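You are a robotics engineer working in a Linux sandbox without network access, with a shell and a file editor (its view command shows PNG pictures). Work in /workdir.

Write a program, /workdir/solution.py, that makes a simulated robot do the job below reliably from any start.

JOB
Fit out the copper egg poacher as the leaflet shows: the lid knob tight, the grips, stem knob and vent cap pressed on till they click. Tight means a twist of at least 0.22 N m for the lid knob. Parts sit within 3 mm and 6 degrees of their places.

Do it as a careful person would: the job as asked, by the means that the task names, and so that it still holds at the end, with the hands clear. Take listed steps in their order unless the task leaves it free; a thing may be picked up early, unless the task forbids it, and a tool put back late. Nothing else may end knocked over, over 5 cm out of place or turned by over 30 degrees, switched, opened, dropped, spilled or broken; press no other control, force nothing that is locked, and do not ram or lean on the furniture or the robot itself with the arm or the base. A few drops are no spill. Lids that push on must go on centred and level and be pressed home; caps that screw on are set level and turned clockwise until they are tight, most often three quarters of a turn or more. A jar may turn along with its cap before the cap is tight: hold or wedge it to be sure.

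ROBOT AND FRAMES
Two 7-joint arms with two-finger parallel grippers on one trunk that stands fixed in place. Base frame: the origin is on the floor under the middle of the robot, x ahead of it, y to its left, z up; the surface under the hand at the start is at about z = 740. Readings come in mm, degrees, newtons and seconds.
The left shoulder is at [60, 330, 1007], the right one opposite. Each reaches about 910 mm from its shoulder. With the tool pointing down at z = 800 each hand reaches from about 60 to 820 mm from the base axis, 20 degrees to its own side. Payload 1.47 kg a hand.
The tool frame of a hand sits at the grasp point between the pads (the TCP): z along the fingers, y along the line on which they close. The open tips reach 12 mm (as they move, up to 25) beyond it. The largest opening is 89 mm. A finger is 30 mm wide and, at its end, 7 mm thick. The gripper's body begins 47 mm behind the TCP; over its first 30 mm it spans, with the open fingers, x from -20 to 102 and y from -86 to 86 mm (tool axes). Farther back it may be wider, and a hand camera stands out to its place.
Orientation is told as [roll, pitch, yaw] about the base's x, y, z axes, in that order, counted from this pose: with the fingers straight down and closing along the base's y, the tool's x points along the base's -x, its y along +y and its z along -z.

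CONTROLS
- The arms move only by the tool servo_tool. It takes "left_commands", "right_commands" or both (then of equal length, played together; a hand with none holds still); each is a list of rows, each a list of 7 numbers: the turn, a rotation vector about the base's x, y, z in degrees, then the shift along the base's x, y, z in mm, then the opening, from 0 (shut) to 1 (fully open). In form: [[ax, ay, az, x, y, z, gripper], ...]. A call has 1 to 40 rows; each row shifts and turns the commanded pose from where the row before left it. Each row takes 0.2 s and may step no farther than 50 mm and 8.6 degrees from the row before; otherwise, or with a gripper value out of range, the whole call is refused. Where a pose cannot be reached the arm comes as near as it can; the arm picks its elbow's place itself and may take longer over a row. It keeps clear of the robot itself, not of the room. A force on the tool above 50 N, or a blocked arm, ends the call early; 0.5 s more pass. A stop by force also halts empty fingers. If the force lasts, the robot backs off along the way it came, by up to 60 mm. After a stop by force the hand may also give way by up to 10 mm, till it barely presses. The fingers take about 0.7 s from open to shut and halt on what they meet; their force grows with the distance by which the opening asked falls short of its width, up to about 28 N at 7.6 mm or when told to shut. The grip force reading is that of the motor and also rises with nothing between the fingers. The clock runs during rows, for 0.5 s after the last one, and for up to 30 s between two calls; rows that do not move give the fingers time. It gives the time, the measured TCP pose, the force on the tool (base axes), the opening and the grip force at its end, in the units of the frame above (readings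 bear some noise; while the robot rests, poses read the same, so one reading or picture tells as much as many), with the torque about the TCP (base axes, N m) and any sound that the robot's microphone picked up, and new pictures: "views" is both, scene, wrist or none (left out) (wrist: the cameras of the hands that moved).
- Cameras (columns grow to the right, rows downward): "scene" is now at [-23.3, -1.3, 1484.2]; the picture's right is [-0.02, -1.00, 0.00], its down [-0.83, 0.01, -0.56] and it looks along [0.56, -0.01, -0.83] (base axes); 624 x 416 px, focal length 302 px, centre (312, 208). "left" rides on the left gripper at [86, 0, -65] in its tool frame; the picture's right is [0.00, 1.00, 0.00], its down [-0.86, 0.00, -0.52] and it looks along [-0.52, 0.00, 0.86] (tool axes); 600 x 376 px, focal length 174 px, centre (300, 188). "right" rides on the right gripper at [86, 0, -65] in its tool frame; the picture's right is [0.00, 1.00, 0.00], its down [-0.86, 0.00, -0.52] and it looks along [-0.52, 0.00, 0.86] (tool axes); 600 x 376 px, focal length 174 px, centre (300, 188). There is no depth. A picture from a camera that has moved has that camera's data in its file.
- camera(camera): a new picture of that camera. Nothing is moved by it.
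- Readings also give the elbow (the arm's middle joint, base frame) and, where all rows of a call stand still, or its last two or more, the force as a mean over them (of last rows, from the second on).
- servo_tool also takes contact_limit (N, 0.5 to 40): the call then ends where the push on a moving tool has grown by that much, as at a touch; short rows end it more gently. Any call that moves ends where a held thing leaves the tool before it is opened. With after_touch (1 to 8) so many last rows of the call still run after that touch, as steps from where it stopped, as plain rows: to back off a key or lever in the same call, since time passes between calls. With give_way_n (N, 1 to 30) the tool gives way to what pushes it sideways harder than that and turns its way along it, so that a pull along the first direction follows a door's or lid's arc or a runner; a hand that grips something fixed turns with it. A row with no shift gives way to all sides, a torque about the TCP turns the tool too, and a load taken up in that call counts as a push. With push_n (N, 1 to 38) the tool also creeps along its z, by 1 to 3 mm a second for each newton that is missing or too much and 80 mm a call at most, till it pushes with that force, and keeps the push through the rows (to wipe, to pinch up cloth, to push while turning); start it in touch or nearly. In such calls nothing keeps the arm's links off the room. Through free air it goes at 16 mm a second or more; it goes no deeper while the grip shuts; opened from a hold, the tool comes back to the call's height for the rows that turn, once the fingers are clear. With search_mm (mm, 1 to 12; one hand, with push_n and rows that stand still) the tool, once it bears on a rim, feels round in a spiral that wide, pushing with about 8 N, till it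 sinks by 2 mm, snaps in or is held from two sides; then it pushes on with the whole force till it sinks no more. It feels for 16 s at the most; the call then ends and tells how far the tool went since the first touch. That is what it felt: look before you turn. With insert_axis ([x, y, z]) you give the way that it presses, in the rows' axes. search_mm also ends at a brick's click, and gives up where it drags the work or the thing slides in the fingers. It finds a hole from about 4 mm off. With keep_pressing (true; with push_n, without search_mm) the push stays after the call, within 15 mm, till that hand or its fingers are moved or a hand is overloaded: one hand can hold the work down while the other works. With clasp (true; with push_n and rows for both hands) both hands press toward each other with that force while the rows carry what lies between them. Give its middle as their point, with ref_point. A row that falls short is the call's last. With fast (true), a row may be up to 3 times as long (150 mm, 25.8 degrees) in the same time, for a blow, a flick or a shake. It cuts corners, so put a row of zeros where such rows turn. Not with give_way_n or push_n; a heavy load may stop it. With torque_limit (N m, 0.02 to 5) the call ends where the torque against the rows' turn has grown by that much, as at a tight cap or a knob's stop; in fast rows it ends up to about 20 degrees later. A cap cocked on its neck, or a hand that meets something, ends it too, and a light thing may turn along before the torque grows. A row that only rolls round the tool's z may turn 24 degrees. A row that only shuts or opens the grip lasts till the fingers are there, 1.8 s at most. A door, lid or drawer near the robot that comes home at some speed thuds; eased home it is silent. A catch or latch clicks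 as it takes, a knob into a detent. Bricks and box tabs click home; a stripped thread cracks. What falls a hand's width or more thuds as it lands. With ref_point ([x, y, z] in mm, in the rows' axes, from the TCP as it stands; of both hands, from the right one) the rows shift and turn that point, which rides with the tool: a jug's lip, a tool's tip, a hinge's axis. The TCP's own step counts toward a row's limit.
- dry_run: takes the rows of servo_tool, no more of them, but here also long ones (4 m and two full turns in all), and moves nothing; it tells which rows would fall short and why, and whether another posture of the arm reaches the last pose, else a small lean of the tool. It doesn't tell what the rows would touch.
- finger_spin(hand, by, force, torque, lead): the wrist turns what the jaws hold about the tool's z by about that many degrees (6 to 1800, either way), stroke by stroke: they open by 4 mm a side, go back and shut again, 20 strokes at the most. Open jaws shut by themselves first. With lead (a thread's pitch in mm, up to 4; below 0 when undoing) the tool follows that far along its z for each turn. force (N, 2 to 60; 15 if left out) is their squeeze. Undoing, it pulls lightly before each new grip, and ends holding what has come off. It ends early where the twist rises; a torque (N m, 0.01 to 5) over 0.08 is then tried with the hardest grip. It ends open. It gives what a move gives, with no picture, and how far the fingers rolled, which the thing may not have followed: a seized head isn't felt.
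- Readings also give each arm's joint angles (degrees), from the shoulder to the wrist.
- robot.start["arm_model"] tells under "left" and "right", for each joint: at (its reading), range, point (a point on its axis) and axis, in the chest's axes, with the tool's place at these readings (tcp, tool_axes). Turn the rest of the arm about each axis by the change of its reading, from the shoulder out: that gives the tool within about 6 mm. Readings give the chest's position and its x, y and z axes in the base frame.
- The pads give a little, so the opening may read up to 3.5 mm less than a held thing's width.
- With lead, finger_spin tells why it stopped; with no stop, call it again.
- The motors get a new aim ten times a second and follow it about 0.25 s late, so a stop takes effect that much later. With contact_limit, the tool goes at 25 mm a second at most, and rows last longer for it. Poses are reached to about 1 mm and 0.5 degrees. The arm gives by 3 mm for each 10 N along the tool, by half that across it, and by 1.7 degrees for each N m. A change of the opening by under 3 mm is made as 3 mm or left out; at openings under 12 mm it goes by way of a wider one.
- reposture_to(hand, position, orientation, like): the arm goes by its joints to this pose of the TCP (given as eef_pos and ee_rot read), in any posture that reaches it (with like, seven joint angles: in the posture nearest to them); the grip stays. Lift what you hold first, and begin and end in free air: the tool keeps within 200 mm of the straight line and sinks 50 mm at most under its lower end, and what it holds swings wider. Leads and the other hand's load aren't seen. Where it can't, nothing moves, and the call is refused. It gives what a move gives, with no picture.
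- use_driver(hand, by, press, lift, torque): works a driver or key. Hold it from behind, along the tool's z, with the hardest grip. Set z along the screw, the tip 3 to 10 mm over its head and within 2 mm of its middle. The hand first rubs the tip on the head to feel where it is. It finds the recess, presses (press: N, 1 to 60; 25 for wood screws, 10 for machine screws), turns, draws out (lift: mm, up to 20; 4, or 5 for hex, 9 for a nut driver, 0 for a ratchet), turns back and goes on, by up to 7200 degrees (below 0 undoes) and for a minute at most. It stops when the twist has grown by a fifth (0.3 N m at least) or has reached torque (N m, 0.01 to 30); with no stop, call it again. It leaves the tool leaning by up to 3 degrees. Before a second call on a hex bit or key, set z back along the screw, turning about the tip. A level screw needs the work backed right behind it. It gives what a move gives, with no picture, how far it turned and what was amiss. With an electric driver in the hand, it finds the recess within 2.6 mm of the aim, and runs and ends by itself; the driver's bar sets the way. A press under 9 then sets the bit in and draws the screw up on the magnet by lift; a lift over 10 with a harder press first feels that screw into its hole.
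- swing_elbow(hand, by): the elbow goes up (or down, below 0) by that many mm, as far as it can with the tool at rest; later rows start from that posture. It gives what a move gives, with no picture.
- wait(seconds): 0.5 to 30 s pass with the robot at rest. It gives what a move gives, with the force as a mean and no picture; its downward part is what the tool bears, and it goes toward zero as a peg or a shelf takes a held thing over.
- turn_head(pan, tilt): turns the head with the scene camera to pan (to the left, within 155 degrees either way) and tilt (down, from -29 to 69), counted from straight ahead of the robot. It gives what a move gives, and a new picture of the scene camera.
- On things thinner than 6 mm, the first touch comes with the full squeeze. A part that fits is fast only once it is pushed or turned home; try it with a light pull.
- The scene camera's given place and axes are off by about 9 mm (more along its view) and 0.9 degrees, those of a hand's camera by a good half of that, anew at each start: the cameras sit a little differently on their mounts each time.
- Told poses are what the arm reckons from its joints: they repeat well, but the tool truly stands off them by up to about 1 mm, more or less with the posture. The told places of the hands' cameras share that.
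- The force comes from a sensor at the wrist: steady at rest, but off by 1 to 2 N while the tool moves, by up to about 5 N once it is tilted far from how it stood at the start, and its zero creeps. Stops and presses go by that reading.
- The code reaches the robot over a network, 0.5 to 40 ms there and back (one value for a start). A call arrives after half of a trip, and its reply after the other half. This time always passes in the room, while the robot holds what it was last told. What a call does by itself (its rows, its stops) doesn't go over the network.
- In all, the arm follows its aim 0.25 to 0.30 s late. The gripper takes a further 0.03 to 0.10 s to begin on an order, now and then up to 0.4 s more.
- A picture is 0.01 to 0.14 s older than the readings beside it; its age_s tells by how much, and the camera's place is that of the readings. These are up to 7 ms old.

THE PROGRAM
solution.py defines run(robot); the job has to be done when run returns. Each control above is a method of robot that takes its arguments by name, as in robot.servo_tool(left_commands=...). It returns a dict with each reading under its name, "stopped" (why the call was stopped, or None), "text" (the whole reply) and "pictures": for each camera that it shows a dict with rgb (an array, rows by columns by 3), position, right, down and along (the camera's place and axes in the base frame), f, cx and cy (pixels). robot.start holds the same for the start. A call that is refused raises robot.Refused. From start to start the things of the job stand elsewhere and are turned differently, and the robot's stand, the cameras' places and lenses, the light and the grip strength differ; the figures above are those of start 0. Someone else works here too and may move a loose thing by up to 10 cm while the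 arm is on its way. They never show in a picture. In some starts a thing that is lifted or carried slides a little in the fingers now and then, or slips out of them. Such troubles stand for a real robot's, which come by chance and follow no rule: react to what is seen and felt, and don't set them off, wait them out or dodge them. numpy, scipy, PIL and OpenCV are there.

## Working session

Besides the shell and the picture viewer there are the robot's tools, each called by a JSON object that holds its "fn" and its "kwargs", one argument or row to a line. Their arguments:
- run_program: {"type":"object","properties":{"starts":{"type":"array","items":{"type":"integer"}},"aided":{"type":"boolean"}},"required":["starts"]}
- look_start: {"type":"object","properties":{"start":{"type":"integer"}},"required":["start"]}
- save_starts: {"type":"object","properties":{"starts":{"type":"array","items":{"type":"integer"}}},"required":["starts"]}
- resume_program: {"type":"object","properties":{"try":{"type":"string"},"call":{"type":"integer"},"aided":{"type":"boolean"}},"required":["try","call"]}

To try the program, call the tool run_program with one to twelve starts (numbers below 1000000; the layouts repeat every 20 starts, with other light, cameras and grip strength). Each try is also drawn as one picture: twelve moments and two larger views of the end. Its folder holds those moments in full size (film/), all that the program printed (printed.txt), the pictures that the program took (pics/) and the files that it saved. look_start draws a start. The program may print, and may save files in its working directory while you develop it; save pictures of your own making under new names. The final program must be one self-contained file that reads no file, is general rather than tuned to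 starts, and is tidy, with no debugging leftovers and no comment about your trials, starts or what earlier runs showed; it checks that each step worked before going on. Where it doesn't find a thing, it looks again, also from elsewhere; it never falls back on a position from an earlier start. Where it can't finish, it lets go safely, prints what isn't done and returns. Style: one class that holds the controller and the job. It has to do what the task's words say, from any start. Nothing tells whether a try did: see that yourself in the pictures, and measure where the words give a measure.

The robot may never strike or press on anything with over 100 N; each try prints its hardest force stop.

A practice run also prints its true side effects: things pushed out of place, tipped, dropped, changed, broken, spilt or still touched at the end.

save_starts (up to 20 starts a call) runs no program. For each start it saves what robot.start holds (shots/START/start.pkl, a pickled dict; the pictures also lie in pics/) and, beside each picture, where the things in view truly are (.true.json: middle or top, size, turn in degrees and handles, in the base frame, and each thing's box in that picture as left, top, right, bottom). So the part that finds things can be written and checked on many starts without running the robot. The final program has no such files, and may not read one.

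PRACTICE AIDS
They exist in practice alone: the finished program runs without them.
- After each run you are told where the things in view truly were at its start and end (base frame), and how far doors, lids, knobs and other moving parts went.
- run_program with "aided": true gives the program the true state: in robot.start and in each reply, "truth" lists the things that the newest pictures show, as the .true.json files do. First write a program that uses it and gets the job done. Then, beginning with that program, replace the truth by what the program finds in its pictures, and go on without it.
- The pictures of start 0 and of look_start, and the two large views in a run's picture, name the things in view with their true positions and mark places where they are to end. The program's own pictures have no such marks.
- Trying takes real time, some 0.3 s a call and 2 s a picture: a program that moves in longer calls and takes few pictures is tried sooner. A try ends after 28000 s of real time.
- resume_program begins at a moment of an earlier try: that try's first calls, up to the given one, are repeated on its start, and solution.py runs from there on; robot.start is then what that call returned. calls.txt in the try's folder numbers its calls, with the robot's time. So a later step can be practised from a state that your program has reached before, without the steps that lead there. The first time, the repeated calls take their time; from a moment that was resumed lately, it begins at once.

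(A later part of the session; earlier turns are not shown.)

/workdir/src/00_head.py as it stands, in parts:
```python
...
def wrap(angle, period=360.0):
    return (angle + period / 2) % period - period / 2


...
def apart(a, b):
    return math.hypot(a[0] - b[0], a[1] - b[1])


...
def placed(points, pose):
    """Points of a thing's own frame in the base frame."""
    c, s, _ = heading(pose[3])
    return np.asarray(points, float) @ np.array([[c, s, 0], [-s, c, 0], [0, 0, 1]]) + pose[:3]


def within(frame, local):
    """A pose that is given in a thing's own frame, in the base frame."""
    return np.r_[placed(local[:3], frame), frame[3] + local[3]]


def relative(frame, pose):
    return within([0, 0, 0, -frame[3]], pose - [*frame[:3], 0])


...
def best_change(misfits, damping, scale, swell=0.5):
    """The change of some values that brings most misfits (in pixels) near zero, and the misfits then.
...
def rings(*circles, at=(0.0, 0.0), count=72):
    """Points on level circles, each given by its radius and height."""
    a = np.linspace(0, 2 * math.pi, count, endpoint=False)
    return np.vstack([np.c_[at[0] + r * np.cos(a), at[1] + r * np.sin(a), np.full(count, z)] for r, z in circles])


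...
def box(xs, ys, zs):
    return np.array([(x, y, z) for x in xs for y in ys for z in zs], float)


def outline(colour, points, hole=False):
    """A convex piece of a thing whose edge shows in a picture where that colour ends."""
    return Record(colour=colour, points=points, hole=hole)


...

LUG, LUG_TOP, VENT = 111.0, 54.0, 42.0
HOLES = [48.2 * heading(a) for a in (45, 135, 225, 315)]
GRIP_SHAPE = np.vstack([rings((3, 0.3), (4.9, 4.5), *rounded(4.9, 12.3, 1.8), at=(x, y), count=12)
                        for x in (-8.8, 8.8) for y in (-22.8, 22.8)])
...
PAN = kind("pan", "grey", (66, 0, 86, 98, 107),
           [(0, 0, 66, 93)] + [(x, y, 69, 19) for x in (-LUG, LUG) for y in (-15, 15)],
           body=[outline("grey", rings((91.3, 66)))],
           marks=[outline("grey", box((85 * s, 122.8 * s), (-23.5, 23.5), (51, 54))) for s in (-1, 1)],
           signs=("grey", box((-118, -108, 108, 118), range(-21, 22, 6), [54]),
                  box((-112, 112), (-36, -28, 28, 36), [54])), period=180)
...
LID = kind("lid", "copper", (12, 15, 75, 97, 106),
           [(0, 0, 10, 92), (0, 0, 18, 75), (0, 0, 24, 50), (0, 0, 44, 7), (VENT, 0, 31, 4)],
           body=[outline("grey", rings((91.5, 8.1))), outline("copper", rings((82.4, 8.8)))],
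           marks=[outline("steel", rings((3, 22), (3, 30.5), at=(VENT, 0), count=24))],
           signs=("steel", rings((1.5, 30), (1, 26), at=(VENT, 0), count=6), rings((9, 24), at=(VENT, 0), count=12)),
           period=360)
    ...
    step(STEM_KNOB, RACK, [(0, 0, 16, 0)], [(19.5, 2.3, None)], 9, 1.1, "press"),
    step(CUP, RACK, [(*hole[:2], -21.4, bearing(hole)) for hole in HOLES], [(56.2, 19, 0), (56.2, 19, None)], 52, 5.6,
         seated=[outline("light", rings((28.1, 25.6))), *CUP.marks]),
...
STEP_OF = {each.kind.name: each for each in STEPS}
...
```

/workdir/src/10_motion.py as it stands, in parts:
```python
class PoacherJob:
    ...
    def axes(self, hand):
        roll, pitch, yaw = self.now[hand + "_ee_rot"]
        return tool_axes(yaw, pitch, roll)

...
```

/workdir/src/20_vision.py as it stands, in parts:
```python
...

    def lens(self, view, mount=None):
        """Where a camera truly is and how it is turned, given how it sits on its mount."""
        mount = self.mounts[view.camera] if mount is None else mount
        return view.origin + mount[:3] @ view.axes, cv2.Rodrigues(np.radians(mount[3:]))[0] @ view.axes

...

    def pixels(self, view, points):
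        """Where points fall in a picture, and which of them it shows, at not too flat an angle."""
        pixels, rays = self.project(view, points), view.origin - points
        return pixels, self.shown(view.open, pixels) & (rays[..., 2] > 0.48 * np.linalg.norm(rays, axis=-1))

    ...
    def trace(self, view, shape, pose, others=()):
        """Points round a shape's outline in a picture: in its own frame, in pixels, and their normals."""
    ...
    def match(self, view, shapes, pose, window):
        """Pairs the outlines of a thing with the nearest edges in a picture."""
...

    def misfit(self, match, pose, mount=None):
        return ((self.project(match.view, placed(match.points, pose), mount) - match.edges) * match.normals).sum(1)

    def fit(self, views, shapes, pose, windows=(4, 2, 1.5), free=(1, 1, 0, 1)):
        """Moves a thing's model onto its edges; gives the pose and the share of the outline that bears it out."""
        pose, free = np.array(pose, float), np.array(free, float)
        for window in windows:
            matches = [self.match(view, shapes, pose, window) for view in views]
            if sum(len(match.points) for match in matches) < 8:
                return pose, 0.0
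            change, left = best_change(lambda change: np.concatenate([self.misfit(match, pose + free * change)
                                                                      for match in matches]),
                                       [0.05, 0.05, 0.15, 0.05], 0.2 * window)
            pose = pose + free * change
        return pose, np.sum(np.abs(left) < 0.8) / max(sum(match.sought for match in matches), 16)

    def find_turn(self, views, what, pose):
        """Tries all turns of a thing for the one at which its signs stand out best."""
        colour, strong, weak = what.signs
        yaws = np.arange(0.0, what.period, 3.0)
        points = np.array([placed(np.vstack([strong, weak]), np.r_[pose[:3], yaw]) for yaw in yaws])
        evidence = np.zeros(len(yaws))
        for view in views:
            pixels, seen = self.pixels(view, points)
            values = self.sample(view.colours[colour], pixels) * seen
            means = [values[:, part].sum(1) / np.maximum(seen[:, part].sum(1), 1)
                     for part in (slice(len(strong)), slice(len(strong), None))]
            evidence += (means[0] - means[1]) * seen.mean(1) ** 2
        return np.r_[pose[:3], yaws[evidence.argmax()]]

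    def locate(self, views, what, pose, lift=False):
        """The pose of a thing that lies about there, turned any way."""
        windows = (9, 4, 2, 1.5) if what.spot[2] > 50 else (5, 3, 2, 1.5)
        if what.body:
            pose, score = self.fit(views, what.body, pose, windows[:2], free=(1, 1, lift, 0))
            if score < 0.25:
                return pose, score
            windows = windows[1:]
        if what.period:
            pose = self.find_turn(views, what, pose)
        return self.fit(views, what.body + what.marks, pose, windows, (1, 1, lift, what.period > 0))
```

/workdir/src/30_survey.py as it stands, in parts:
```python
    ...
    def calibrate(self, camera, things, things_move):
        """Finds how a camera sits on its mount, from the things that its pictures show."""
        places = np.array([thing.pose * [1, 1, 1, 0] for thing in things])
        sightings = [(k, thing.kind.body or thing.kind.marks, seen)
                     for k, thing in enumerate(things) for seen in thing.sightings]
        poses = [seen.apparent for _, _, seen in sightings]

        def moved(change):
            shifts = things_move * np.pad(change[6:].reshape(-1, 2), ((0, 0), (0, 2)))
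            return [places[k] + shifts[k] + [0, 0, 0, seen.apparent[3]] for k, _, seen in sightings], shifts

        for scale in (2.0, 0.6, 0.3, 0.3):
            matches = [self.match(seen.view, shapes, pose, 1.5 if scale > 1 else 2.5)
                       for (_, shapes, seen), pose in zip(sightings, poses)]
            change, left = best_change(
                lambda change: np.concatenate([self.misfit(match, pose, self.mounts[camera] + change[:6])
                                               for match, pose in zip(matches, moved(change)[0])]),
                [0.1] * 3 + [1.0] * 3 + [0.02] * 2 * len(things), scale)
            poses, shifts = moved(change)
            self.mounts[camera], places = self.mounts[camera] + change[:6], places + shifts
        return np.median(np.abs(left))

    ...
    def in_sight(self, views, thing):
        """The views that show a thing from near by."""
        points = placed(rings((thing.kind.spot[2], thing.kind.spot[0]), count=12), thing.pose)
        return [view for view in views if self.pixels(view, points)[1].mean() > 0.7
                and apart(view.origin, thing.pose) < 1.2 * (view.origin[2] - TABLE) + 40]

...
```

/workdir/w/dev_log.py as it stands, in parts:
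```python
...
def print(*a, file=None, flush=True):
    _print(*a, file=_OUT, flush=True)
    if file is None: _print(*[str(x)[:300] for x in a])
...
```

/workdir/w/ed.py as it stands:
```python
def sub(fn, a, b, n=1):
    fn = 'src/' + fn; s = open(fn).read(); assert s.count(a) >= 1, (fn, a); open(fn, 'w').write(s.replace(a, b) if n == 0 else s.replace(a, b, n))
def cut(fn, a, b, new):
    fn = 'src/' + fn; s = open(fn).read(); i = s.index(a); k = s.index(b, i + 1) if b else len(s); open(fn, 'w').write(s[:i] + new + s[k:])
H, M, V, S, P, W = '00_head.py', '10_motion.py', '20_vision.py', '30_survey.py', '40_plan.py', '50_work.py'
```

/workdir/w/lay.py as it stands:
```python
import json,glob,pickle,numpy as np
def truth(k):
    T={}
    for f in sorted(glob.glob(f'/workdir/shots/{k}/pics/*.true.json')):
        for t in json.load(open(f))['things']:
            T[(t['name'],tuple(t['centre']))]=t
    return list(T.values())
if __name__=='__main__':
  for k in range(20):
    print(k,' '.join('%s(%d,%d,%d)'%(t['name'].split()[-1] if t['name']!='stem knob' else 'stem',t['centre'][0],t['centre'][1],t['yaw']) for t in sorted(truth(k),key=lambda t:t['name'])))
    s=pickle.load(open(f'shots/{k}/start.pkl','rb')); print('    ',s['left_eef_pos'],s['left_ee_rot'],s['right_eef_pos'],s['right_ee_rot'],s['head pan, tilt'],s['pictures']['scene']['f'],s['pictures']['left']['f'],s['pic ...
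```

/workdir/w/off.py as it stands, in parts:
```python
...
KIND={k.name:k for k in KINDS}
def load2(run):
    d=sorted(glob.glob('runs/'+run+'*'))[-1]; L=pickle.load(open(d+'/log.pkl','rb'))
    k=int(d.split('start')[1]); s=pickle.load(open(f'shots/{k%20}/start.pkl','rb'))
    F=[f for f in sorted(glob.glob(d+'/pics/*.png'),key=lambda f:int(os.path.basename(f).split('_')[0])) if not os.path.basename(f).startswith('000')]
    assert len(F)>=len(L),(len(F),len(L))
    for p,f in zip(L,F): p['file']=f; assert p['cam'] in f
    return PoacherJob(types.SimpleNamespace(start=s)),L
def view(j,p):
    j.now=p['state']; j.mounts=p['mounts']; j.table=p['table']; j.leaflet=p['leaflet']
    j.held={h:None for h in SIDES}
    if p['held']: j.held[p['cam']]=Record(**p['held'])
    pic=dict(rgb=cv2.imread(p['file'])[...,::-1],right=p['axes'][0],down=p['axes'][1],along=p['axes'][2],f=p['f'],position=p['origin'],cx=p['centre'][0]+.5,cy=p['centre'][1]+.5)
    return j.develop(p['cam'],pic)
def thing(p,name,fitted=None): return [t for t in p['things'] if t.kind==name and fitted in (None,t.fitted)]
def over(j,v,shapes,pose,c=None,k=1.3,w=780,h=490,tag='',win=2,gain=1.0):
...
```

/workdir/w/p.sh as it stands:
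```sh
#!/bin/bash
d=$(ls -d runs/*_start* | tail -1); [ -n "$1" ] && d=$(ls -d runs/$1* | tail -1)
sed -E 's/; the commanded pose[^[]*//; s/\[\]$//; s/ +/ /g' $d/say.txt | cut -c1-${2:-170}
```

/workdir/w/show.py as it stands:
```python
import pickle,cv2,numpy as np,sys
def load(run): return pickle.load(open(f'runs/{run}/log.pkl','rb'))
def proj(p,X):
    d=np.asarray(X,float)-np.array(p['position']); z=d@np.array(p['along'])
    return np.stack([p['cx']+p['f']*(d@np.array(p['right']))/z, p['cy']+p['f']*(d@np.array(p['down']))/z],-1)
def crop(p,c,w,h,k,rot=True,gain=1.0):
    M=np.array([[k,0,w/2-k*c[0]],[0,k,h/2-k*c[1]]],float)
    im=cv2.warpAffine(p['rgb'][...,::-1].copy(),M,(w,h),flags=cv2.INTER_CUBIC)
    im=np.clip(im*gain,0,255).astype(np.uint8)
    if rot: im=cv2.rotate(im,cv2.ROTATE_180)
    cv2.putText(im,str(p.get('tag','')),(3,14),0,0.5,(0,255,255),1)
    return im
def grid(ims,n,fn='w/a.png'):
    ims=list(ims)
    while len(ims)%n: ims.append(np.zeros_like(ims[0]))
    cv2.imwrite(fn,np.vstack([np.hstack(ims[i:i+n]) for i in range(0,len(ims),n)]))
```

```bash
cd /workdir; export OMP_NUM_THREADS=1 OPENBLAS_NUM_THREADS=1; python3 - <<'E'
exec(open('w/off.py').read())
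for run in ('035_start0','035_start5','035_start9','035_start6'):
    j,L=load2(run); print(run); last=None
    for i,p in enumerate(L):
        if p['held'] and p['held']['kind']=='egg cup':
            tcp=np.array(p['state'][p['cam']+'_eef_pos']); yaw=p['state'][p['cam']+'_ee_rot'][2]
            c=min([t for t in p['truth'] if t['name']=='egg cup'],key=lambda t:np.linalg.norm(np.array(t['centre'])-tcp+[0,0,20]))
            s='%d z%.0f in-hand %.0f (thought %.0f)'%(i,tcp[2],wrap(c['yaw']-yaw,180),wrap(p['held']['turn'],180))
            if last is None or i!=last[0]+1 or not L[i+1]['held'] or tcp[2]<800: print('  ',s,end='')
            last=(i,c)
        elif last and i==last[0]+1:
            c=min([t for t in p['truth'] if t['name']=='egg cup'],key=lambda t:apart(t['centre'],last[1]['centre'])); print('  -> turned by',wrap(c['yaw']-last[1]['yaw']))
E
w/p.sh 035_start5 170 | awk '/== egg/{c++} c==2' | head -12;  w/p.sh 035_start0 170 | awk '/== egg/{c++} c==3' | tail -12
```

```text
035_start0
   51 z780 in-hand -1 (thought 0)   52 z862 in-hand -6 (thought 0)  -> turned by -2.0
   59 z780 in-hand -0 (thought 0)   60 z861 in-hand -0 (thought 0)  -> turned by 0.0
   67 z780 in-hand -0 (thought -0)   80 z862 in-hand 12 (thought -0)  -> turned by 70.0
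   87 z780 in-hand -0 (thought 0)   88 z861 in-hand 0 (thought 0)  -> turned by 0.0
   93 z780 in-hand -71 (thought -73)  -> turned by 0.0
   98 z780 in-hand -0 (thought -0)   99 z861 in-hand -1 (thought -0)  -> turned by 0.0
035_start5
   70 z780 in-hand -1 (thought 0)   71 z862 in-hand -1 (thought 0)  -> turned by 0.0
   78 z780 in-hand -1 (thought -0)   79 z862 in-hand -7 (thought -0)  -> turned by -2.0
   86 z780 in-hand -0 (thought -0)   87 z862 in-hand -6 (thought -0)  -> turned by -1.0
   94 z780 in-hand -1 (thought -0)   95 z861 in-hand -6 (thought -0)  -> turned by -1.0
035_start9
   153 z780 in-hand 0 (thought -0)   162 z863 in-hand -12 (thought -0)  -> turned by -3.0
   183 z780 in-hand -2 (thought 0)   184 z862 in-hand -3 (thought 0)  -> turned by 78.0
   193 z780 in-hand 1 (thought -0)   194 z862 in-hand 1 (thought -0)  -> turned by 75.0
   201 z780 in-hand -2 (thought 0)   202 z862 in-hand -2 (thought 0)  -> turned by -1.0
   209 z780 in-hand 0 (thought -0)   210 z861 in-hand 0 (thought -0)  -> turned by 0.0
   217 z780 in-hand 0 (thought 0) 437 #74 == egg cup call 221
 445 #76 poacher [412.9 -69.25 740. 90.54] d [ 0.05 -0.38 0. 0.55] 0.57
 445 #76 sits rack [0. 0. 0. 0.] 0.63 true [-1.1 1.3 0. 0.3]
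 464 #79 took egg cup left [289.36 399.95 740. 76.76] yaw 257 pitch 0 off [-0.03 -0. 39.8 ] w 56.0
 468 #80 slide -0.5 0.53 err [-0.03 -0.11 -0.7 ] true -0.1
 474 #80 in [ 0.37 -0.01 7.6 ] F [ 0.8 -0.4 -0.4] j3 21
 485 #82 poacher [412.94 -69.07 740. 90.46] d [ 0.04 0.18 0. -0.08] 0.50
 485 #82 sits egg cup [ 0.2 0.7 3.2 -9.1] 0.63 true [ 1.5 -0.3 0.4 -9. ]
 434 #74 slide -1.8 0.52 err [-0.56 0.56 -0.1 ] true -0.5
 441 #75 slide -2.0 0.53 err [ 0.33 -0.14 0.1 ] true -0.3
 449 #76 slide -1.8 0.52 err [-0.37 0.57 -0.5 ] true 0.1
 456 #77 slide -1.8 0.51 err [ 0.43 0.15 -0.1 ] true -0.5
 464 #78 slide -1.2 0.51 err [ 0.07 -0.12 0.2 ] true -0.2
 472 #79 slide -1.5 0.52 err [0.3 0.24 0.1 ] true -0.3
 479 #80 slide -1.8 0.50 err [ 0.02 -0.2 -0.1 ] true -0.5
 487 #81 slide -1.8 0.50 err [ 0.05 -0.27 -0.3 ] true 0.3
setback: the egg cup doesn't go in
 494 #81 == recover call 240 None
 504 #81 set down [350. 320. 740. 672.94]
 513 #83 poacher [485.3 -43.92 740. 90.5 ] d [-0.36 0.7 0. 0.28] 0.61Traceback (most recent call last):
  File "<stdin>", line 9, in <module>
IndexError: list index out of range
```

```bash
cd /workdir; export OMP_NUM_THREADS=1 OPENBLAS_NUM_THREADS=1; cat > w/t.py <<'E'
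exec(open('w/off.py').read())
import re
for run in ['035_start%d'%k for k in (0,1,2,4,5,6,7,8,9)]+['033']:
    j,L=load2(run); say=open(glob.glob('runs/'+run+'*')[0]+'/say.txt').read().splitlines()
    for n,l in enumerate(say):
        if ' in [' in l and 'side grip' in [x for x in say[:n] if ' took ' in x][-1]:
            tk=[x for x in say[:n] if ' took ' in x][-1]; ti=int(re.search(r'#(\d+)',tk)[1]); i=int(re.search(r'#(\d+)',l)[1])
            pi=int(re.search(r'#(\d+)',[x for x in say[:n] if ' poacher [' in x][-1])[1])
            vs=[view(j,L[k]) for k in (pi-2,pi-1)]; p=L[i-1]; pan=thing(p,'pan')[0].pose
            tcp=np.array(p['state'][p['cam']+'_eef_pos']); s=np.sign(relative(pan,np.r_[tcp,0])[0])
            lug=[m for m in PAN.marks if m.points[0,0]*s>0]
            pose,sc=j.fit(vs,lug,pan,(4,2,1.5),(1,1,0,0)); d=relative(pan,pose)[:2]*s
            pose2,sc2=j.fit(vs,PAN.body,pan,(4,2,1.5),(1,1,0,0)); d2=relative(pan,pose2)[:2]*s
            held=p['held']; j.now=p['state']; c=relative(pan,np.r_[tcp+j.axes(p['cam'])@held['offset'],0])[:2]*s-[LUG,0]
            tp=[t for t in p['truth'] if t['name']=='copper pan'][0]; t=relative(pan,within(np.r_[tp['centre'],pan[3]+wrap(tp['yaw']-pan[3],180)],np.array([LUG*s,0,0,0])))[:2]*s-[LUG,0]
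            tg=min([t for t in p['truth'] if t['name']=='side grip'],key=lambda t:apart(t['centre'],tcp)); g=relative(pan,np.r_[tg['centre'],0])[:2]*s-[LUG,0]
            print(run[-7:],p['cam'][0],'tries',i-ti,'lug',d,'%.2f'%sc,'rim',d2,'%.2f'%sc2,'hand',c,'true lug-grip',t-g, 'yawerr %.1f'%wrap(tg['yaw']-tp['yaw'],180), re.search(r'in (\[.*?\])',l)[1])
E
python3 w/t.py
```

```text
_start0 l tries 1 lug [-2.24 -0.02] 0.58 rim [-0.53 -0.24] 0.68 hand [-0.06 -0.03] true lug-grip [-1.  0.] yawerr 0.0 [ 0.19 -0.36  1.05]
_start0 r tries 1 lug [-3.07 -0.  ] 0.45 rim [ 0.67 -0.07] 0.64 hand [-0.24  0.03] true lug-grip [-1.02  0.05] yawerr 0.0 [0.15 0.23 1.  ]
_start1 r tries 1 lug [-0.06  0.18] 0.44 rim [-0.39 -0.12] 0.78 hand [-0.12  0.34] true lug-grip [0. 0.] yawerr 0.0 [-0.04 -0.18  1.  ]
_start2 l tries 1 lug [-2.61 -0.15] 0.52 rim [-0.41 -0.  ] 0.73 hand [-0.03 -0.2 ] true lug-grip [-2.14 -0.26] yawerr 0.0 [ 0.77 -0.35  1.4 ]
_start2 l tries 1 lug [-1.66 -0.04] 0.57 rim [0.08 0.04] 0.68 hand [0.48 0.36] true lug-grip [-1.15  1.55] yawerr -1.0 [-0.03 -0.21  1.8 ]
_start4 l tries 1 lug [-2.24  0.23] 0.52 rim [-0.51  0.22] 0.75 hand [-0.05  0.12] true lug-grip [-2.   -1.23] yawerr 0.0 [ 0.27 -0.28  1.65]
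_start5 r tries 1 lug [-1.7  -0.09] 0.59 rim [0.12 0.01] 0.38 hand [ 0.51 -0.35] true lug-grip [-1. -0.] yawerr 0.0 [0.18 0.14 0.1 ]
_start5 l tries 8 lug [-2.42  0.03] 0.39 rim [0.09 0.87] 0.52 hand [-0.32  0.21] true lug-grip [-2.02 -0.05] yawerr 0.0 [ 0.22 -0.14  0.85]
_start6 r tries 9 lug [-1.59  0.08] 0.58 rim [-0.35 -0.11] 0.68 hand [ 0.51 -0.64] true lug-grip [-0.76  1.32] yawerr 0.0 [0.06 0.14 1.  ]
_start6 l tries 1 lug [-2.18  0.03] 0.59 rim [-0.53 -0.16] 0.75 hand [-0.55 -0.09] true lug-grip [-0.54 -0.66] yawerr 0.0 [ 0.38 -0.46  2.7 ]
_start7 l tries 1 lug [-1.98  0.1 ] 0.57 rim [ 0.05 -0.02] 0.75 hand [ 0.32 -0.01] true lug-grip [-2.    0.01] yawerr 0.0 [-0.15 -0.28  1.05]
_start7 r tries 1 lug [-1.33  0.03] 0.57 rim [ 0.16 -0.04] 0.63 hand [0.4  0.52] true lug-grip [-1.   -0.95] yawerr 0.0 [ 0.26 -0.26  0.8 ]
_start8 r tries 1 lug [-1.75  0.04] 0.49 rim [ 0.   -0.02] 0.75 hand [0.02 0.33] true lug-grip [-1.01  0.99] yawerr -1.0 [ 0.73 -0.03  1.45]
_start9 r tries 2 lug [-1.48 -0.04] 0.55 rim [0.18 0.01] 0.51 hand [ 0.87 -0.24] true lug-grip [-0.16  0.18] yawerr 0.0 [-0.05  0.08  0.7 ]
_start9 l tries 6 lug [0.34 0.41] 0.38 rim [-0.11  0.01] 0.57 hand [1.19 0.22] true lug-grip [-0.01 -1.88] yawerr 0.0 [-0.    0.73  0.85]
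033 r tries 1 lug [-2.6   0.03] 0.58 rim [0.04 0.01] 0.72 hand [ 0.14 -0.3 ] true lug-grip [-2.16  0.06] yawerr 0.0 [ 0.28 -0.18  2.75]
033 r tries 1 lug [-2.07 -0.02] 0.42 rim [-0.01  0.01] 0.64 hand [-0.28  0.07] true lug-grip [-0.29  0.24] yawerr -1.0 [0.26 0.14 1.85]
```

```bash
cd /workdir; export OMP_NUM_THREADS=1 OPENBLAS_NUM_THREADS=1; python3 - <<'E'
exec(open('w/off.py').read())
ims=[]
for run,pi in (('035_start4',17),('035_start6',17)):
    j,L=load2(run); pan=thing(L[pi],'pan')[0].pose
    for k in (pi-2,pi-1):
        v=view(j,L[k]); tcp=np.array(L[k]['state'][L[k]['cam']+'_eef_pos']); s=np.sign(relative(pan,np.r_[tcp,0])[0])
        ims.append(over(j,v,PAN.body+PAN.marks,pan,c=placed([s*80,0,60],pan),k=2.4,w=640,h=440,tag=run,gain=1.3))
grid(ims,2)
E
```

```text
(no output)
```

View /workdir/w/a.png

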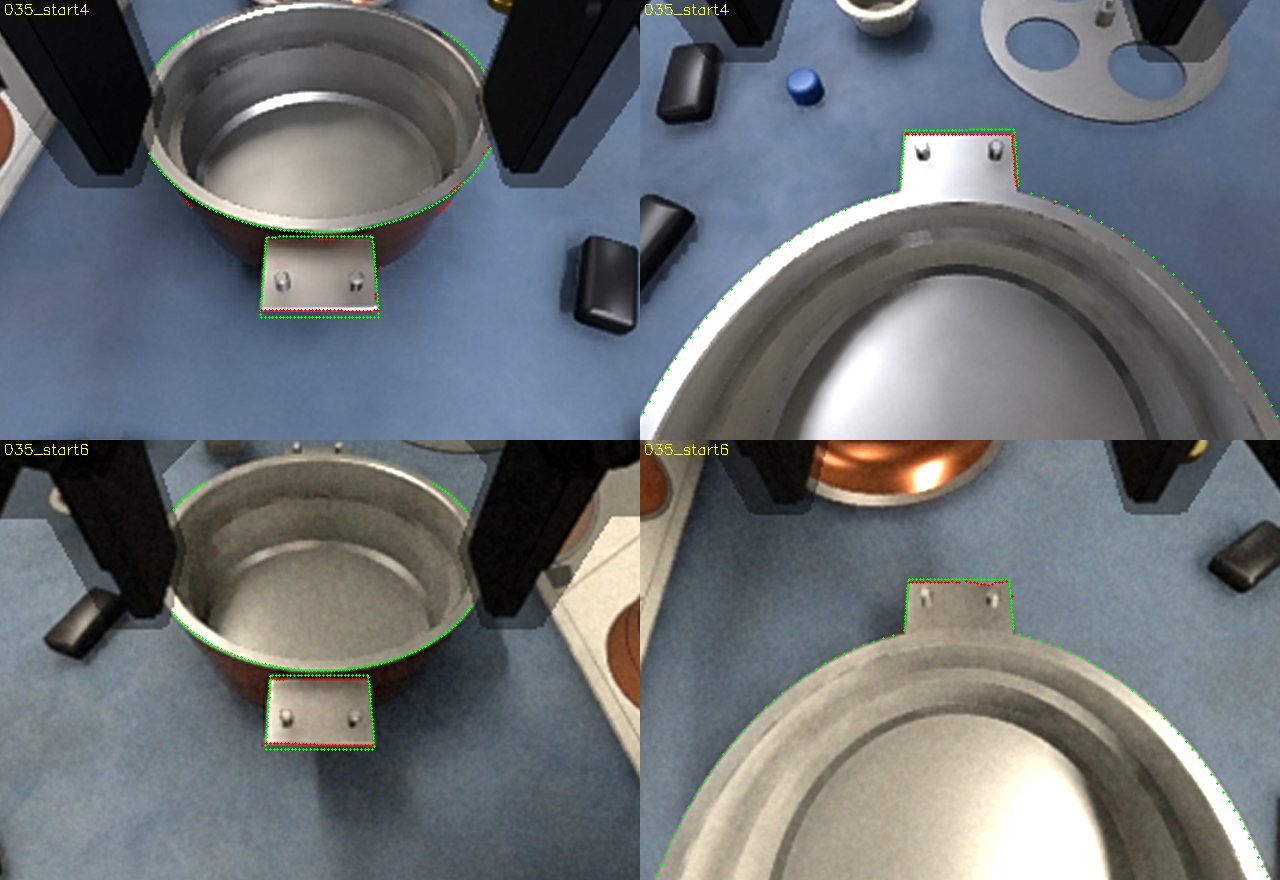

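```bash
cd /workdir; export OMP_NUM_THREADS=1 OPENBLAS_NUM_THREADS=1; cat > w/t.py <<'E'
exec(open('w/off.py').read())
import re
from scipy.optimize import least_squares
from scipy.sparse import lil_matrix
G=[]
for run in ['035_start%d'%k for k in range(10)]+['033']:
    j,L=load2(run); say=open(glob.glob('runs/'+run+'*')[0]+'/say.txt').read().splitlines(); n=0
    for l in say:
        if ' poacher [' in l and ' 740. ' in l and n<9:
            pi=int(re.search(r'#(\d+)',l)[1]); p=L[pi-1]
            tp=[t for t in p['truth'] if t['name']=='copper pan']
            if not tp or thing(p,'egg cup',True): continue
            tp=tp[0]; pan=thing(L[pi] if pi<len(L) else p,'pan')[0].pose; n+=1
            gs=[np.sign(relative(pan,g.pose)[0]) for g in thing(p,'side grip',True)]
            vs=[view(j,L[k]) for k in (pi-2,pi-1)]
            for v in vs: v.colours={'grey':v.colours['grey'].astype(np.float32),'black':v.colours['black']}; v.rgb=v.rgb.astype(np.float32)
            def shapes(q):
                return [outline('grey',rings((q[0],q[1]),(q[2],q[3])))]+[outline('grey',box((q[4]*s,q[5]*s),(-q[6],q[6]),(q[7],q[8]))) for s in (-1,1) if s not in gs]+[outline('black',GRIP_SHAPE+[112*s,0,54]) for s in gs]
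            q0=np.array([91,66,91,63,85.5,122,23.5,51,54.])
            sh=shapes(q0); pose,sc=j.fit(vs,sh,pan,(4,2,1.5)); M=[]
            for v in vs:
                for si,s in enumerate(sh):
                    pts,_,_=j.trace(v,s,pose,sh)
                    _t=j.trace; j.trace=lambda a,b,c,d=(),_t=_t,sh=sh: _t(a,b,c,sh)
                    m=j.match(v,[s],pose,2.5); j.trace=_t
                    if not len(m.points): continue
                    P=m.points; J=np.zeros((len(P),3,12))
                    if si==0:
                        w=(P[:,2]-63)/3; u=P[:,:2]/np.hypot(*P[:,:2].T)[:,None]
                        J[:,:2,0]=u*w[:,None]; J[:,2,1]=w; J[:,:2,2]=u*(1-w)[:,None]; J[:,2,3]=1-w
                    elif s.colour=='grey':
                        w=(abs(P[:,0])-85.5)/36.5; J[:,0,4]=(1-w)*np.sign(P[:,0]); J[:,0,5]=w*np.sign(P[:,0]); J[:,1,6]=P[:,1]/23.5; w=(P[:,2]-51)/3; J[:,2,7]=1-w; J[:,2,8]=w
                    else:
                        J[:,0,9]=np.sign(P[:,0]); J[:,2,10]=1
                    m.J=J; m.lens=j.lens(v); m.f=v.f; m.c=v.centre; m.view=None; M.append(m)
            G.append(Record(run=run,hand=p['cam'],M=M,pose=pose,true=np.array(tp['centre'][:2]),at=apart(p['state'][p['cam']+'_eef_pos'],pan)))
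print(len(G))
keys=sorted({(g.run,g.hand) for g in G})
def res(x,only=None):
    q=x[:12]; out=[]
    for i,g in enumerate(G):
        pose=g.pose+np.r_[x[12+3*i:14+3*i],0,x[14+3*i]]; r=[]
        for m in g.M:
            l=(placed(m.points+m.J@q,pose)-m.lens[0])@m.lens[1].T
            r.append(((m.c+m.f*l[:,:2]/l[:,2:]-m.edges)*m.normals).sum(1)-q[11])
        r=np.concatenate(r); r=np.sign(r)*np.sqrt(np.log1p((r/0.4)**2))*0.4
        k=12+3*len(G)+2*keys.index((g.run,g.hand))
        out.append(np.r_[r,2.5*(pose[:2]-g.true-x[k:k+2])])
    return out
x=np.zeros(12+3*len(G)+2*len(keys))
sizes=[len(r) for r in res(x)]; S=lil_matrix((sum(sizes)+12,len(x))); a=0
for i,(g,n) in enumerate(zip(G,sizes)):
    S[a:a+n,:12]=1; S[a:a+n,12+3*i:15+3*i]=1; k=12+3*len(G)+2*keys.index((g.run,g.hand)); S[a+n-2:a+n,k:k+2]=1; a+=n
S[a:,:12]=1
x=least_squares(lambda x:np.r_[np.concatenate(res(x)),x[:12]*[.3,3,.3,.3,.3,.3,.3,.3,3,.3,.3,3]],x,jac_sparsity=S,max_nfev=25).x
print('shape',q0+x[:9],'grip dx,dz, swell',x[9:12])
print(np.round(x[12+3*len(G):].reshape(-1,2).T,1))
E=np.array([np.r_[g.pose[:2]+x[12+3*i:14+3*i]-g.true-x[12+3*len(G)+2*keys.index((g.run,g.hand)):][:2],g.at>60] for i,g in enumerate(G)])
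print('rms lug views',E[E[:,2]>0,:2].std(0),'centre',E[E[:,2]==0,:2].std(0))
E
python3 w/t.py
```

```text
99
shape [ 91.41  66.18  91.49  64.63  86.32 121.85  23.61  52.92  53.5 ] grip dx,dz, swell [-0.98  0.69  0.28]
[[-1.2 -0.4  0.7  0.6  0.   0.7  0.6 -0.5 -0.5  0.3  0.2 -2.  -0.1 -0.4  0.5 -0.3  0.  -0.  -0.9  0.5]
 [-0.6 -0.6  0.2 -1.4  1.6  0.8 -0.6 -1.  -1.6  0.5 -1.7  0.3 -0.   0.8 -0.9 -1.6 -0.8  0.4 -0.9 -1.2]]
rms lug views [0.39 0.47] centre [0.32 0.3 ]
```

```bash
cd /workdir; w/p.sh 035_start1 170 | sed -n 9,24p; echo; w/p.sh 035_start8 170 | sed -n 9,40p; echo; w/p.sh 035_start9 170 | grep -vE "slide|poacher \[" | head -50
```

```text
 130 #23 sits side grip [ 0.3 -0.1 1.3 -0.9] 0.75 true [-1. -1. 0. -1.]
 130 #23 == side grip call 59
 141 #25 poacher [564.39 -17.8 740. 91.56] d [-0.71 2.18 0. 0.4 ] 0.54
setback: the left hand missed the side grip
 163 #27 == recover call 76 None
 173 #29 poacher [564.39 -19.18 740. 91.24] d [ 0. -1.38 0. -0.32] 0.71
 173 #29 == side grip call 81
 186 #31 poacher [564.12 -17.55 740. 91.34] d [-0.28 1.63 0. 0.1 ] 0.57
setback: the side grip isn't where it was
 197 #33 == recover call 92 None
 208 #35 poacher [564.67 -18.91 740. 91.27] d [ 0.55 -1.35 0. -0.07] 0.70
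 208 #35 == side grip call 97
 221 #37 poacher [563.83 -17.42 740. 91.37] d [-0.84 1.49 0. 0.1 ] 0.56
 244 #40 took side grip left [635.28 102.24 740. 38.34] yaw 218 pitch 0 off [-0.19 0. 24.6 ] w 55.9
 247 #41 slide 0.5 0.76 err [-0.28 0.55 0.7 ] true 0.7
setback: the poacher isn't where it was

 142 #24 pressed [ 409.7 -143.5 818.5] y-90.5 F[-5.4 -5.5 16. ] T0.10 w56.0
 153 #26 poacher [409.71 -33.08 740. 89.92] d [-0.01 -0.39 0. 0.31] 0.64
 153 #26 sits side grip [ 0.3 -0.2 0.8 -0.5] 0.61 true [-1. -0. 0. -1.]
 153 #26 == side grip call 73
 174 #29 took side grip left [554.5 6.57 740. 94.65] yaw 185 pitch 0 off [ 0.11 -0. 27.9 ] w 27.9
 183 #29 set down [560. 20. 740. 49.65]
 195 #31 poacher [410.18 -30.09 740. 89.95] d [0.47 2.99 0. 0.02] 0.58
 217 #34 took side grip right [560.06 19.53 740. 49.98] yaw 230 pitch 0 off [-0.03 0. 24.4 ] w 56.0
 217 #34 ! stopped in row 8 (right hand): the held thing left the tool[] [417.6, 83.2, 846.3]
setback: the side grip slipped out of the right hand
 220 #34 == recover call 103 [417.6 83.2 846.3]
 227 #36 poacher [410. -31.66 740. 89.62] d [-0.18 -1.58 0. -0.32] 0.76
 227 #36 == side grip call 107
 280 #51 survey rack(509,211,5) stem(220,286,1) vent(277,-205,8) egg(259,148,36) collar(249,20,11) egg(330,258,307) egg(312,355,270) lid(341,-355,1) pan(410,-32,90) side(
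 306 #54 took side grip left [462.77 99.65 740. 59.03] yaw 59 pitch 34 off [-10.33 0. 27.41] w 56.0
 315 #54 set down [545. 65. 740. 59.03]
 327 #56 poacher [410.06 -30.26 740. 89.8 ] d [0.07 1.4 0. 0.18] 0.61
 346 #59 took side grip right [545.37 65.94 740. 59.09] yaw 239 pitch 0 off [ 0.02 -0. 25.2 ] w 56.0
 348 #60 slide 3.0 0.84 err [ 0.25 -0.12 0.9 ] true 2.9
setback: the poacher isn't where it was
 348 #60 == recover call 171 [417.6 83.2 846.3]
 357 #60 set down [545. 65. 740. 419.09]
 365 #62 poacher [409.95 -31.84 740. 89.71] d [-0.12 -1.57 0. -0.09] 0.77
 365 #62 == side grip call 180
 373 #64 poacher [409.9 -30.33 740. 89.77] d [-0.05 1.51 0. 0.06] 0.55
 394 #67 took side grip right [545.5 65.13 740. 59.44] yaw 239 pitch 0 off [ 0.27 0. 24.5 ] w 56.0
 397 #68 slide -0.5 0.71 err [-0.34 0.1 0.8 ] true -0.2
setback: the poacher isn't where it was
 397 #68 == recover call 196 [417.6 83.2 846.3]
 406 #68 set down [545. 65. 740. 419.44]
 414 #70 poacher [409.98 -31.92 740. 89.76] d [ 0.09 -1.59 0. -0.02] 0.75
 414 #70 == side grip call 205

 66 #15 survey rack(710,317,11) side(523,73,85) egg(519,155,53) stem(741,458,0) egg(524,275,86) egg(501,421,88) egg(502,515,346) collar(476,-153,3) pan(719,98,178) lid(71
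 66 #15 == side grip call 33
 93 #18 took side grip left [520.98 71.89 740. 84.55] yaw 355 pitch 0 off [ 0.14 0. 27.6 ] w 28.1
 100 #18 set down [470. 65. 740. 84.55]
 175 #37 survey rack(710,317,11) side(472,65,85) egg(520,155,56) stem(740,459,1) egg(524,276,81) egg(501,421,88) egg(501,515,356) collar(476,-153,4) pan(721,99,178) lid(7
setback: the poacher isn't where it was
 187 #39 == recover call 93 None
 260 #58 survey rack(710,317,11) side(472,65,85) egg(520,155,56) stem(740,459,3) egg(525,276,84) egg(501,421,88) egg(501,515,356) collar(476,-153,2) pan(721,99,178) lid(7
setback: the poacher isn't where it was
 271 #60 == recover call 137 None
 343 #79 survey rack(709,317,11) side(472,65,85) egg(520,155,57) stem(740,458,2) egg(524,276,81) egg(501,421,89) egg(501,515,355) collar(476,-153,2) pan(721,99,178) lid(7
 352 #81 == side grip call 181
 456 #102 survey rack(710,317,11) side(472,65,85) egg(520,155,54) stem(740,458,1) egg(524,275,87) egg(501,420,90) egg(502,515,342) collar(476,-153,11) pan(620,18,-93) lid
 486 #107 took side grip left [469.67 64.38 740. 85.36] yaw 355 pitch 0 off [-0.06 0. 27.7 ] w 28.1
 495 #107 set down [470. 65. 740. 130.36]
 527 #112 took side grip right [471.7 65.44 740. 130.6 ] yaw 311 pitch 0 off [-0.08 -0. 24.5 ] w 55.9
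 541 #114 in [-0.05 0.08 0.7 ] F [ 0.6 0.5 -0.3] j3 1
 546 #114 pressed [616.5 -91.5 818.3] y-92.9 F[-6.5 -3.9 18.6] T0.18 w55.9
 558 #116 sits side grip [ 0.3 0.2 0. -1.4] 0.56 true [ 1. 0.9 0. -1. ]
 558 #116 == side grip call 290
 576 #119 took side grip right [509.17 -98.23 740. 96.91] yaw 367 pitch 0 off [ 0.11 0. 27.8 ] w 28.1
 592 #119 set down [470. -55. 740. 141.91]
 625 #124 took side grip left [469.14 -56.27 740. 141.76] yaw 142 pitch 0 off [ 0.49 0. 25. ] w 55.9
 660 #130 in [-0. 0.73 0.85] F [ 1.9 -0.1 1.3] j3 2
 666 #130 pressed [624. 132.8 819. ] y88.2 F[-5.3 3.5 19.7] T-0.14 w55.9
 677 #132 sits side grip [-0.7 0. -1.5 0.5] 0.67 true [-1.1 1.1 0. 0. ]
 677 #132 == rack call 353
 702 #137 took rack left [709.56 317.47 740. 11.17] yaw 180 pitch 0 off [ 0.16 0. 29.6 ] w 12.9
 711 #138 in [ 0.54 -0.19 0. ] F [ 1.7 -0.5 2.2] j3 7
 722 #140 sits rack [ 0. 0. -1. 0.] 0.96 true [-0.1 -1. 0. -0.7]
 722 #140 == stem knob call 375
 730 #142 sits rack [0. 0. 0. 0.] 0.90 true [-0.9 -0.7 0. -0.8]
 748 #145 took stem knob left [740.37 458.93 740. 16.25] yaw 180 pitch 0 off [ 0.27 0. 27.3 ] w 20.1
 763 #147 in [ 0.58 -0.32 2.15] F [ 1.3 -0.4 2.1] j3 0
 766 #147 pressed [618.7 18.3 825.3] y147.1 F[-2.6 1.5 13.5] T0.03 w20.1
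 776 #149 sits stem knob [ 0.9 -0.3 -1.9 0. ] 0.67 true [0. 0. 0. 0.3]
 776 #149 == egg cup call 403
 784 #151 sits rack [0. 0. 0. 0.] 0.84 true [-0.7 0.1 0. -1.3]
 803 #154 took egg cup left [500.86 420.86 740. 88.77] yaw 269 pitch 0 off [ 0.07 0. 40. ] w 55.9
 875 #163 in [0.52 0.01 7.9 ] F [ 2. -0.8 1.9] j3 -0
 886 #165 sits egg cup [ 0.1 -1. 0.1 -15.5] 0.67 true [ -0.7 -0.9 0.4 -14. ]
 886 #165 == egg cup call 457
 894 #167 sits rack [0. 0. 0. 0.] 0.71 true [ 1.2 -0.3 0. 0.6]
setback: the left hand missed the egg cup
 914 #169 == recover call 471 None
 921 #171 == egg cup call 475
 933 #173 sits rack [0. 0. 0. 0.] 0.70 true [ 2.2 0.8 0. -0. ]
setback: the egg cup isn't where it was
 943 #175 == recover call 483 None
 950 #177 == egg cup call 487
```

```bash
cd /workdir; export OMP_NUM_THREADS=1 OPENBLAS_NUM_THREADS=1; python3 - <<'E'
exec(open('w/ed.py').read())
sub(H,'LUG, LUG_TOP, VENT = 111.0','LUG, LUG_TOP, VENT = 112.0')
sub(H,'rings((91.3, 66))','rings((91.45, 66), (91.45, 64.6))')
sub(H,'box((85 * s, 122.8 * s), (-23.5, 23.5), (51, 54))','box((86.3 * s, 121.9 * s), (-23.6, 23.6), (53, 53.7))')
sub(H,'[(56.2, 19, 0), (56.2, 19, None)]','[(56.0, 19, 11.25), (56.0, 19, None)]')
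E
python3 - <<'E'
exec(open('w/off.py').read())
j,L=load2('035_start9'); ims=[]
for a in (18,37,39):
    vs=[view(j,L[k]) for k in (a,a+1)]; pan=thing(L[a],'pan')[0].pose
    pose,sc=j.fit(vs,PAN.body+PAN.marks,pan); print(pose-pan,sc,[len(j.in_sight([v],Record(kind=PAN,pose=pan))) for v in vs],[L[k]['state'][L[k]['cam']+'_eef_pos'] for k in (a,a+1)])
    if a!=37: ims+=[over(j,v,PAN.body+PAN.marks,pose,k=1.05,w=630,h=394,gain=1.2) for v in vs]
grid(ims,2)
E
```

```text
[ 1.3   1.29  0.   -0.5 ] 0.4112627986348123 [1, 1] [[706.1, 102.2, 883.8], [705.6, 101.7, 883.7]]
[-0.34  0.02  0.   -0.7 ] 0.5680379746835443 [1, 1] [[706.7, 104.6, 884.5], [706.6, 104.7, 884.6]]
[-0.42  0.7   0.   -0.36] 0.610410094637224 [1, 1] [[706.8, 104.4, 884.1], [707.0, 103.9, 883.6]]
```

View /workdir/w/a.png

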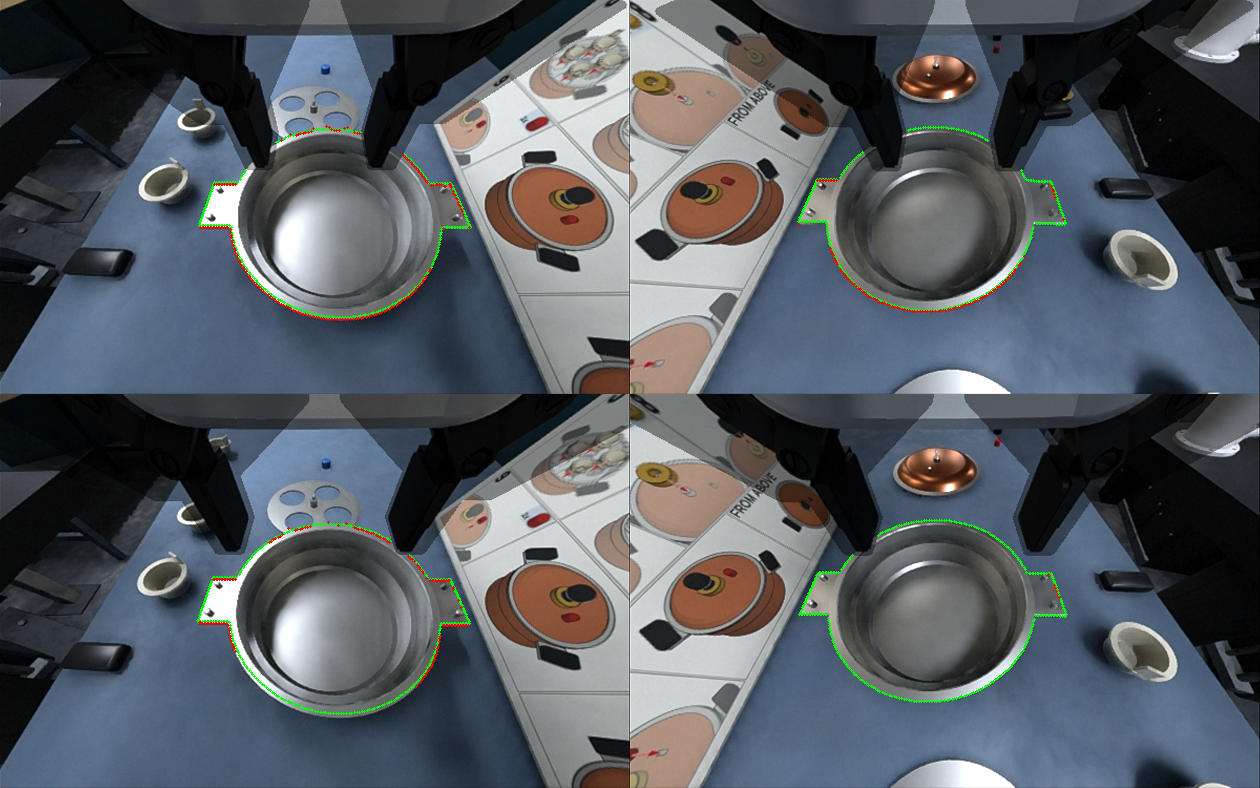

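```bash
cd /workdir; export OMP_NUM_THREADS=1 OPENBLAS_NUM_THREADS=1; python3 - <<'E'
exec(open('w/ed.py').read())
cut(V,'    def fit(','    def find_turn(','''    def fit(self, views, shapes, pose, windows=(4, 2, 1.5), free=(1, 1, 0, 1), align=False):
        """Moves a thing's model onto its edges; gives the pose and the share of the outline that bears it out.

        With align, pictures from opposite sides are also brought to agree, by a shift of the camera on its mount.
        """
        pose, free = np.array(pose, float), np.r_[free, [align and len(views) > 1] * 3].astype(float)
        origins, score = [view.origin for view in views], 0.0
        for window in windows:
            matches = [self.match(view, shapes, pose, window) for view in views]
            if sum(len(match.points) for match in matches) < 8:
                score = 0.0
                break
            change, left = best_change(
                lambda change: np.concatenate([self.misfit(match, pose + (free * change)[:4], (free * change)[4:])
                                               for match in matches]),
                [0.05, 0.05, 0.15, 0.05, 0.5, 0.5, 0.5], 0.2 * window)
            pose = pose + (free * change)[:4]
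            for view in views:
                view.origin = view.origin + (free * change)[4:] @ view.axes
            score = np.sum(np.abs(left) < 0.8) / max(sum(match.sought for match in matches), 16)
        if score < 0.4 or np.linalg.norm(views[0].origin - origins[0]) > 5:
            for view, origin in zip(views, origins):
                view.origin = origin
            return pose, min(score, 0.4)
        return pose, score

''')
cut(V,'    def lens(','    def pixels(','''    def lens(self, view, change=()):
        """Where a camera truly is and how it is turned, given how it sits on its mount and a change of that."""
        mount = self.mounts[view.camera] + np.pad(change, (0, 6 - len(change)))
        return view.origin + mount[:3] @ view.axes, cv2.Rodrigues(np.radians(mount[3:]))[0] @ view.axes

    def project(self, view, points, change=()):
        origin, axes = self.lens(view, change)
        local = (points - origin) @ axes.T
        return view.centre + view.f * local[..., :2] / np.maximum(local[..., 2:], 1.0)

''')
sub(V,'''    def misfit(self, match, pose, mount=None):
        return ((self.project(match.view, placed(match.points, pose), mount) - match.edges) * match.normals).sum(1)''','''    def misfit(self, match, pose, change=()):
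        return ((self.project(match.view, placed(match.points, pose), change) - match.edges) * match.normals).sum(1)''')
sub(S,'''self.misfit(match, pose, self.mounts[camera] + change[:6])''','''self.misfit(match, pose, change[:6])''')
sub(V,'def locate(self, views, what, pose, lift=False):','def locate(self, views, what, pose, lift=False, align=False):')
sub(V,'free=(1, 1, lift, 0))','(1, 1, lift, 0), align)')
sub(V,'(1, 1, lift, what.period > 0))','(1, 1, lift, what.period > 0), align)')
E
cat > w/t.py <<'E'
exec(open('w/off.py').read())
import re
TN={'pan':'copper pan','rack':'cup rack','lid':'copper lid','collar':'brass knob collar'}
R=[]
for run in ['035_start%d'%k for k in range(10)]+['033']:
    j,L=load2(run); say=open(glob.glob('runs/'+run+'*')[0]+'/say.txt').read().splitlines()
    for l in say:
        if ' poacher [' in l or ' took ' in l:
            pi=int(re.search(r'#(\d+)',l)[1])-(' took ' in l); p=L[pi-1]
            if pi>=len(L): continue
            if ' took ' in l: what=KIND[L[pi]['held']['kind']]; est=min(thing(L[pi],what.name),key=lambda t:apart(t.pose,L[pi]['state'][p['cam']+'_eef_pos'])).pose
            else: what=LID if ' 800. ' in l else PAN; est=thing(L[pi],what.name)[0].pose
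            tp=min([t for t in p['truth'] if t['name']==TN.get(what.name,what.name)],key=lambda t:apart(t['centre'],est),default=None)
            if not tp or apart(tp['centre'],est)>8: continue
            sh=what.body+what.marks
            if what is PAN:
                gs=[np.sign(relative(est,g.pose)[0]) for g in thing(p,'side grip',True)]
                sh=PAN.body+[m for m in PAN.marks if np.sign(m.points[0,0]) not in gs]+[outline('black',GRIP_SHAPE+[LUG*s,0,54]) for s in gs]
            elif ' 800. ' in l: sh=STEP_OF['lid'].seated
            row=[]
            for al in (False,True):
                vs=[view(j,L[k]) for k in (pi-2,pi-1)]; o=vs[0].origin
                pose,sc=j.fit(vs,sh,est+[.7,-.7,0,0],(7,3,1.5,1.5) if what in (PAN,LID) else (4,2,1.5),(1,1,0,what.period>0),al)
                row+=[*(pose[:2]-tp['centre'][:2]),wrap(pose[3]-tp['yaw'],what.period or 1e-6),sc]
            R.append((run,p['cam'],what.name+('*' if ' 800. ' in l else ''),*row,*(vs[0].axes@(vs[0].origin-o))))
pickle.dump(R,open('w/R.pkl','wb'))
A=np.array([r[3:] for r in R])
for key in {r[:2] for r in R}:
    m=np.array([r[:2]==key for r in R])
    for c in (0,1,4,5): A[m,c]-=np.median(A[m,c])
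for n in sorted({r[2] for r in R}):
    m=np.array([r[2]==n for r in R]); a=A[m]
    print('%-10s %3d'%(n,m.sum()),'plain',a[:,:3].std(0),'min/med score %.2f %.2f'%(a[:,3].min(),np.median(a[:,3])),'| aligned',a[:,4:7].std(0),'%.2f %.2f'%(a[:,7].min(),np.median(a[:,7])),'slip max',np.abs(a[:,8:]).max(0),'mean',a[:,8:].mean(0))
E
python3 w/t.py
```

```text
collar       6 plain [0.55 0.28 0.  ] min/med score 0.53 0.88 | aligned [0.49 0.3  0.  ] 0.58 0.93 slip max [0.59 1.09 4.12] mean [ 0.1  -0.23 -1.94]
egg cup     34 plain [0.63 0.56 1.81] min/med score 0.51 0.77 | aligned [0.48 0.33 1.32] 0.74 0.83 slip max [0.64 1.37 2.34] mean [-0.05 -0.41 -0.37]
lid          6 plain [0.39 0.33 0.4 ] min/med score 0.70 0.95 | aligned [0.26 0.33 0.12] 0.94 0.97 slip max [0.21 0.17 2.12] mean [ 0.04  0.09 -1.13]
lid knob     7 plain [0.61 0.64 0.  ] min/med score 0.76 0.89 | aligned [0.41 0.54 0.  ] 0.87 0.96 slip max [0.16 0.67 2.01] mean [ 0.01  0.43 -1.29]
lid*        38 plain [0.41 0.28 0.67] min/med score 0.60 0.93 | aligned [0.34 0.25 0.36] 0.89 0.95 slip max [0.32 0.68 2.98] mean [ 0.   -0.08 -0.55]
pan        176 plain [0.4  0.44 0.39] min/med score 0.39 0.68 | aligned [0.29 0.47 0.38] 0.44 0.76 slip max [0.83 2.73 2.99] mean [-0.03  0.02 -0.21]
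rack         7 plain [0.65 0.44 0.24] min/med score 0.60 0.69 | aligned [0.44 0.34 0.24] 0.96 0.98 slip max [0.36 1.25 0.67] mean [-0.04 -0.77 -0.12]
side grip   44 plain [0.47 0.63 0.39] min/med score 0.63 0.93 | aligned [0.42 0.62 0.3 ] 0.85 0.98 slip max [0.49 0.92 4.97] mean [-0.05 -0.16 -1.61]
stem knob    7 plain [0.64 0.38 0.  ] min/med score 0.72 0.99 | aligned [0.53 0.37 0.  ] 0.88 1.00 slip max [0.2  0.77 0.28] mean [-0.04 -0.05  0.01]
vent cap     7 plain [0.33 0.19 0.  ] min/med score 1.00 1.00 | aligned [0.34 0.26 0.  ] 1.00 1.00 slip max [0.23 0.54 0.53] mean [-0.01  0.   -0.13]
```

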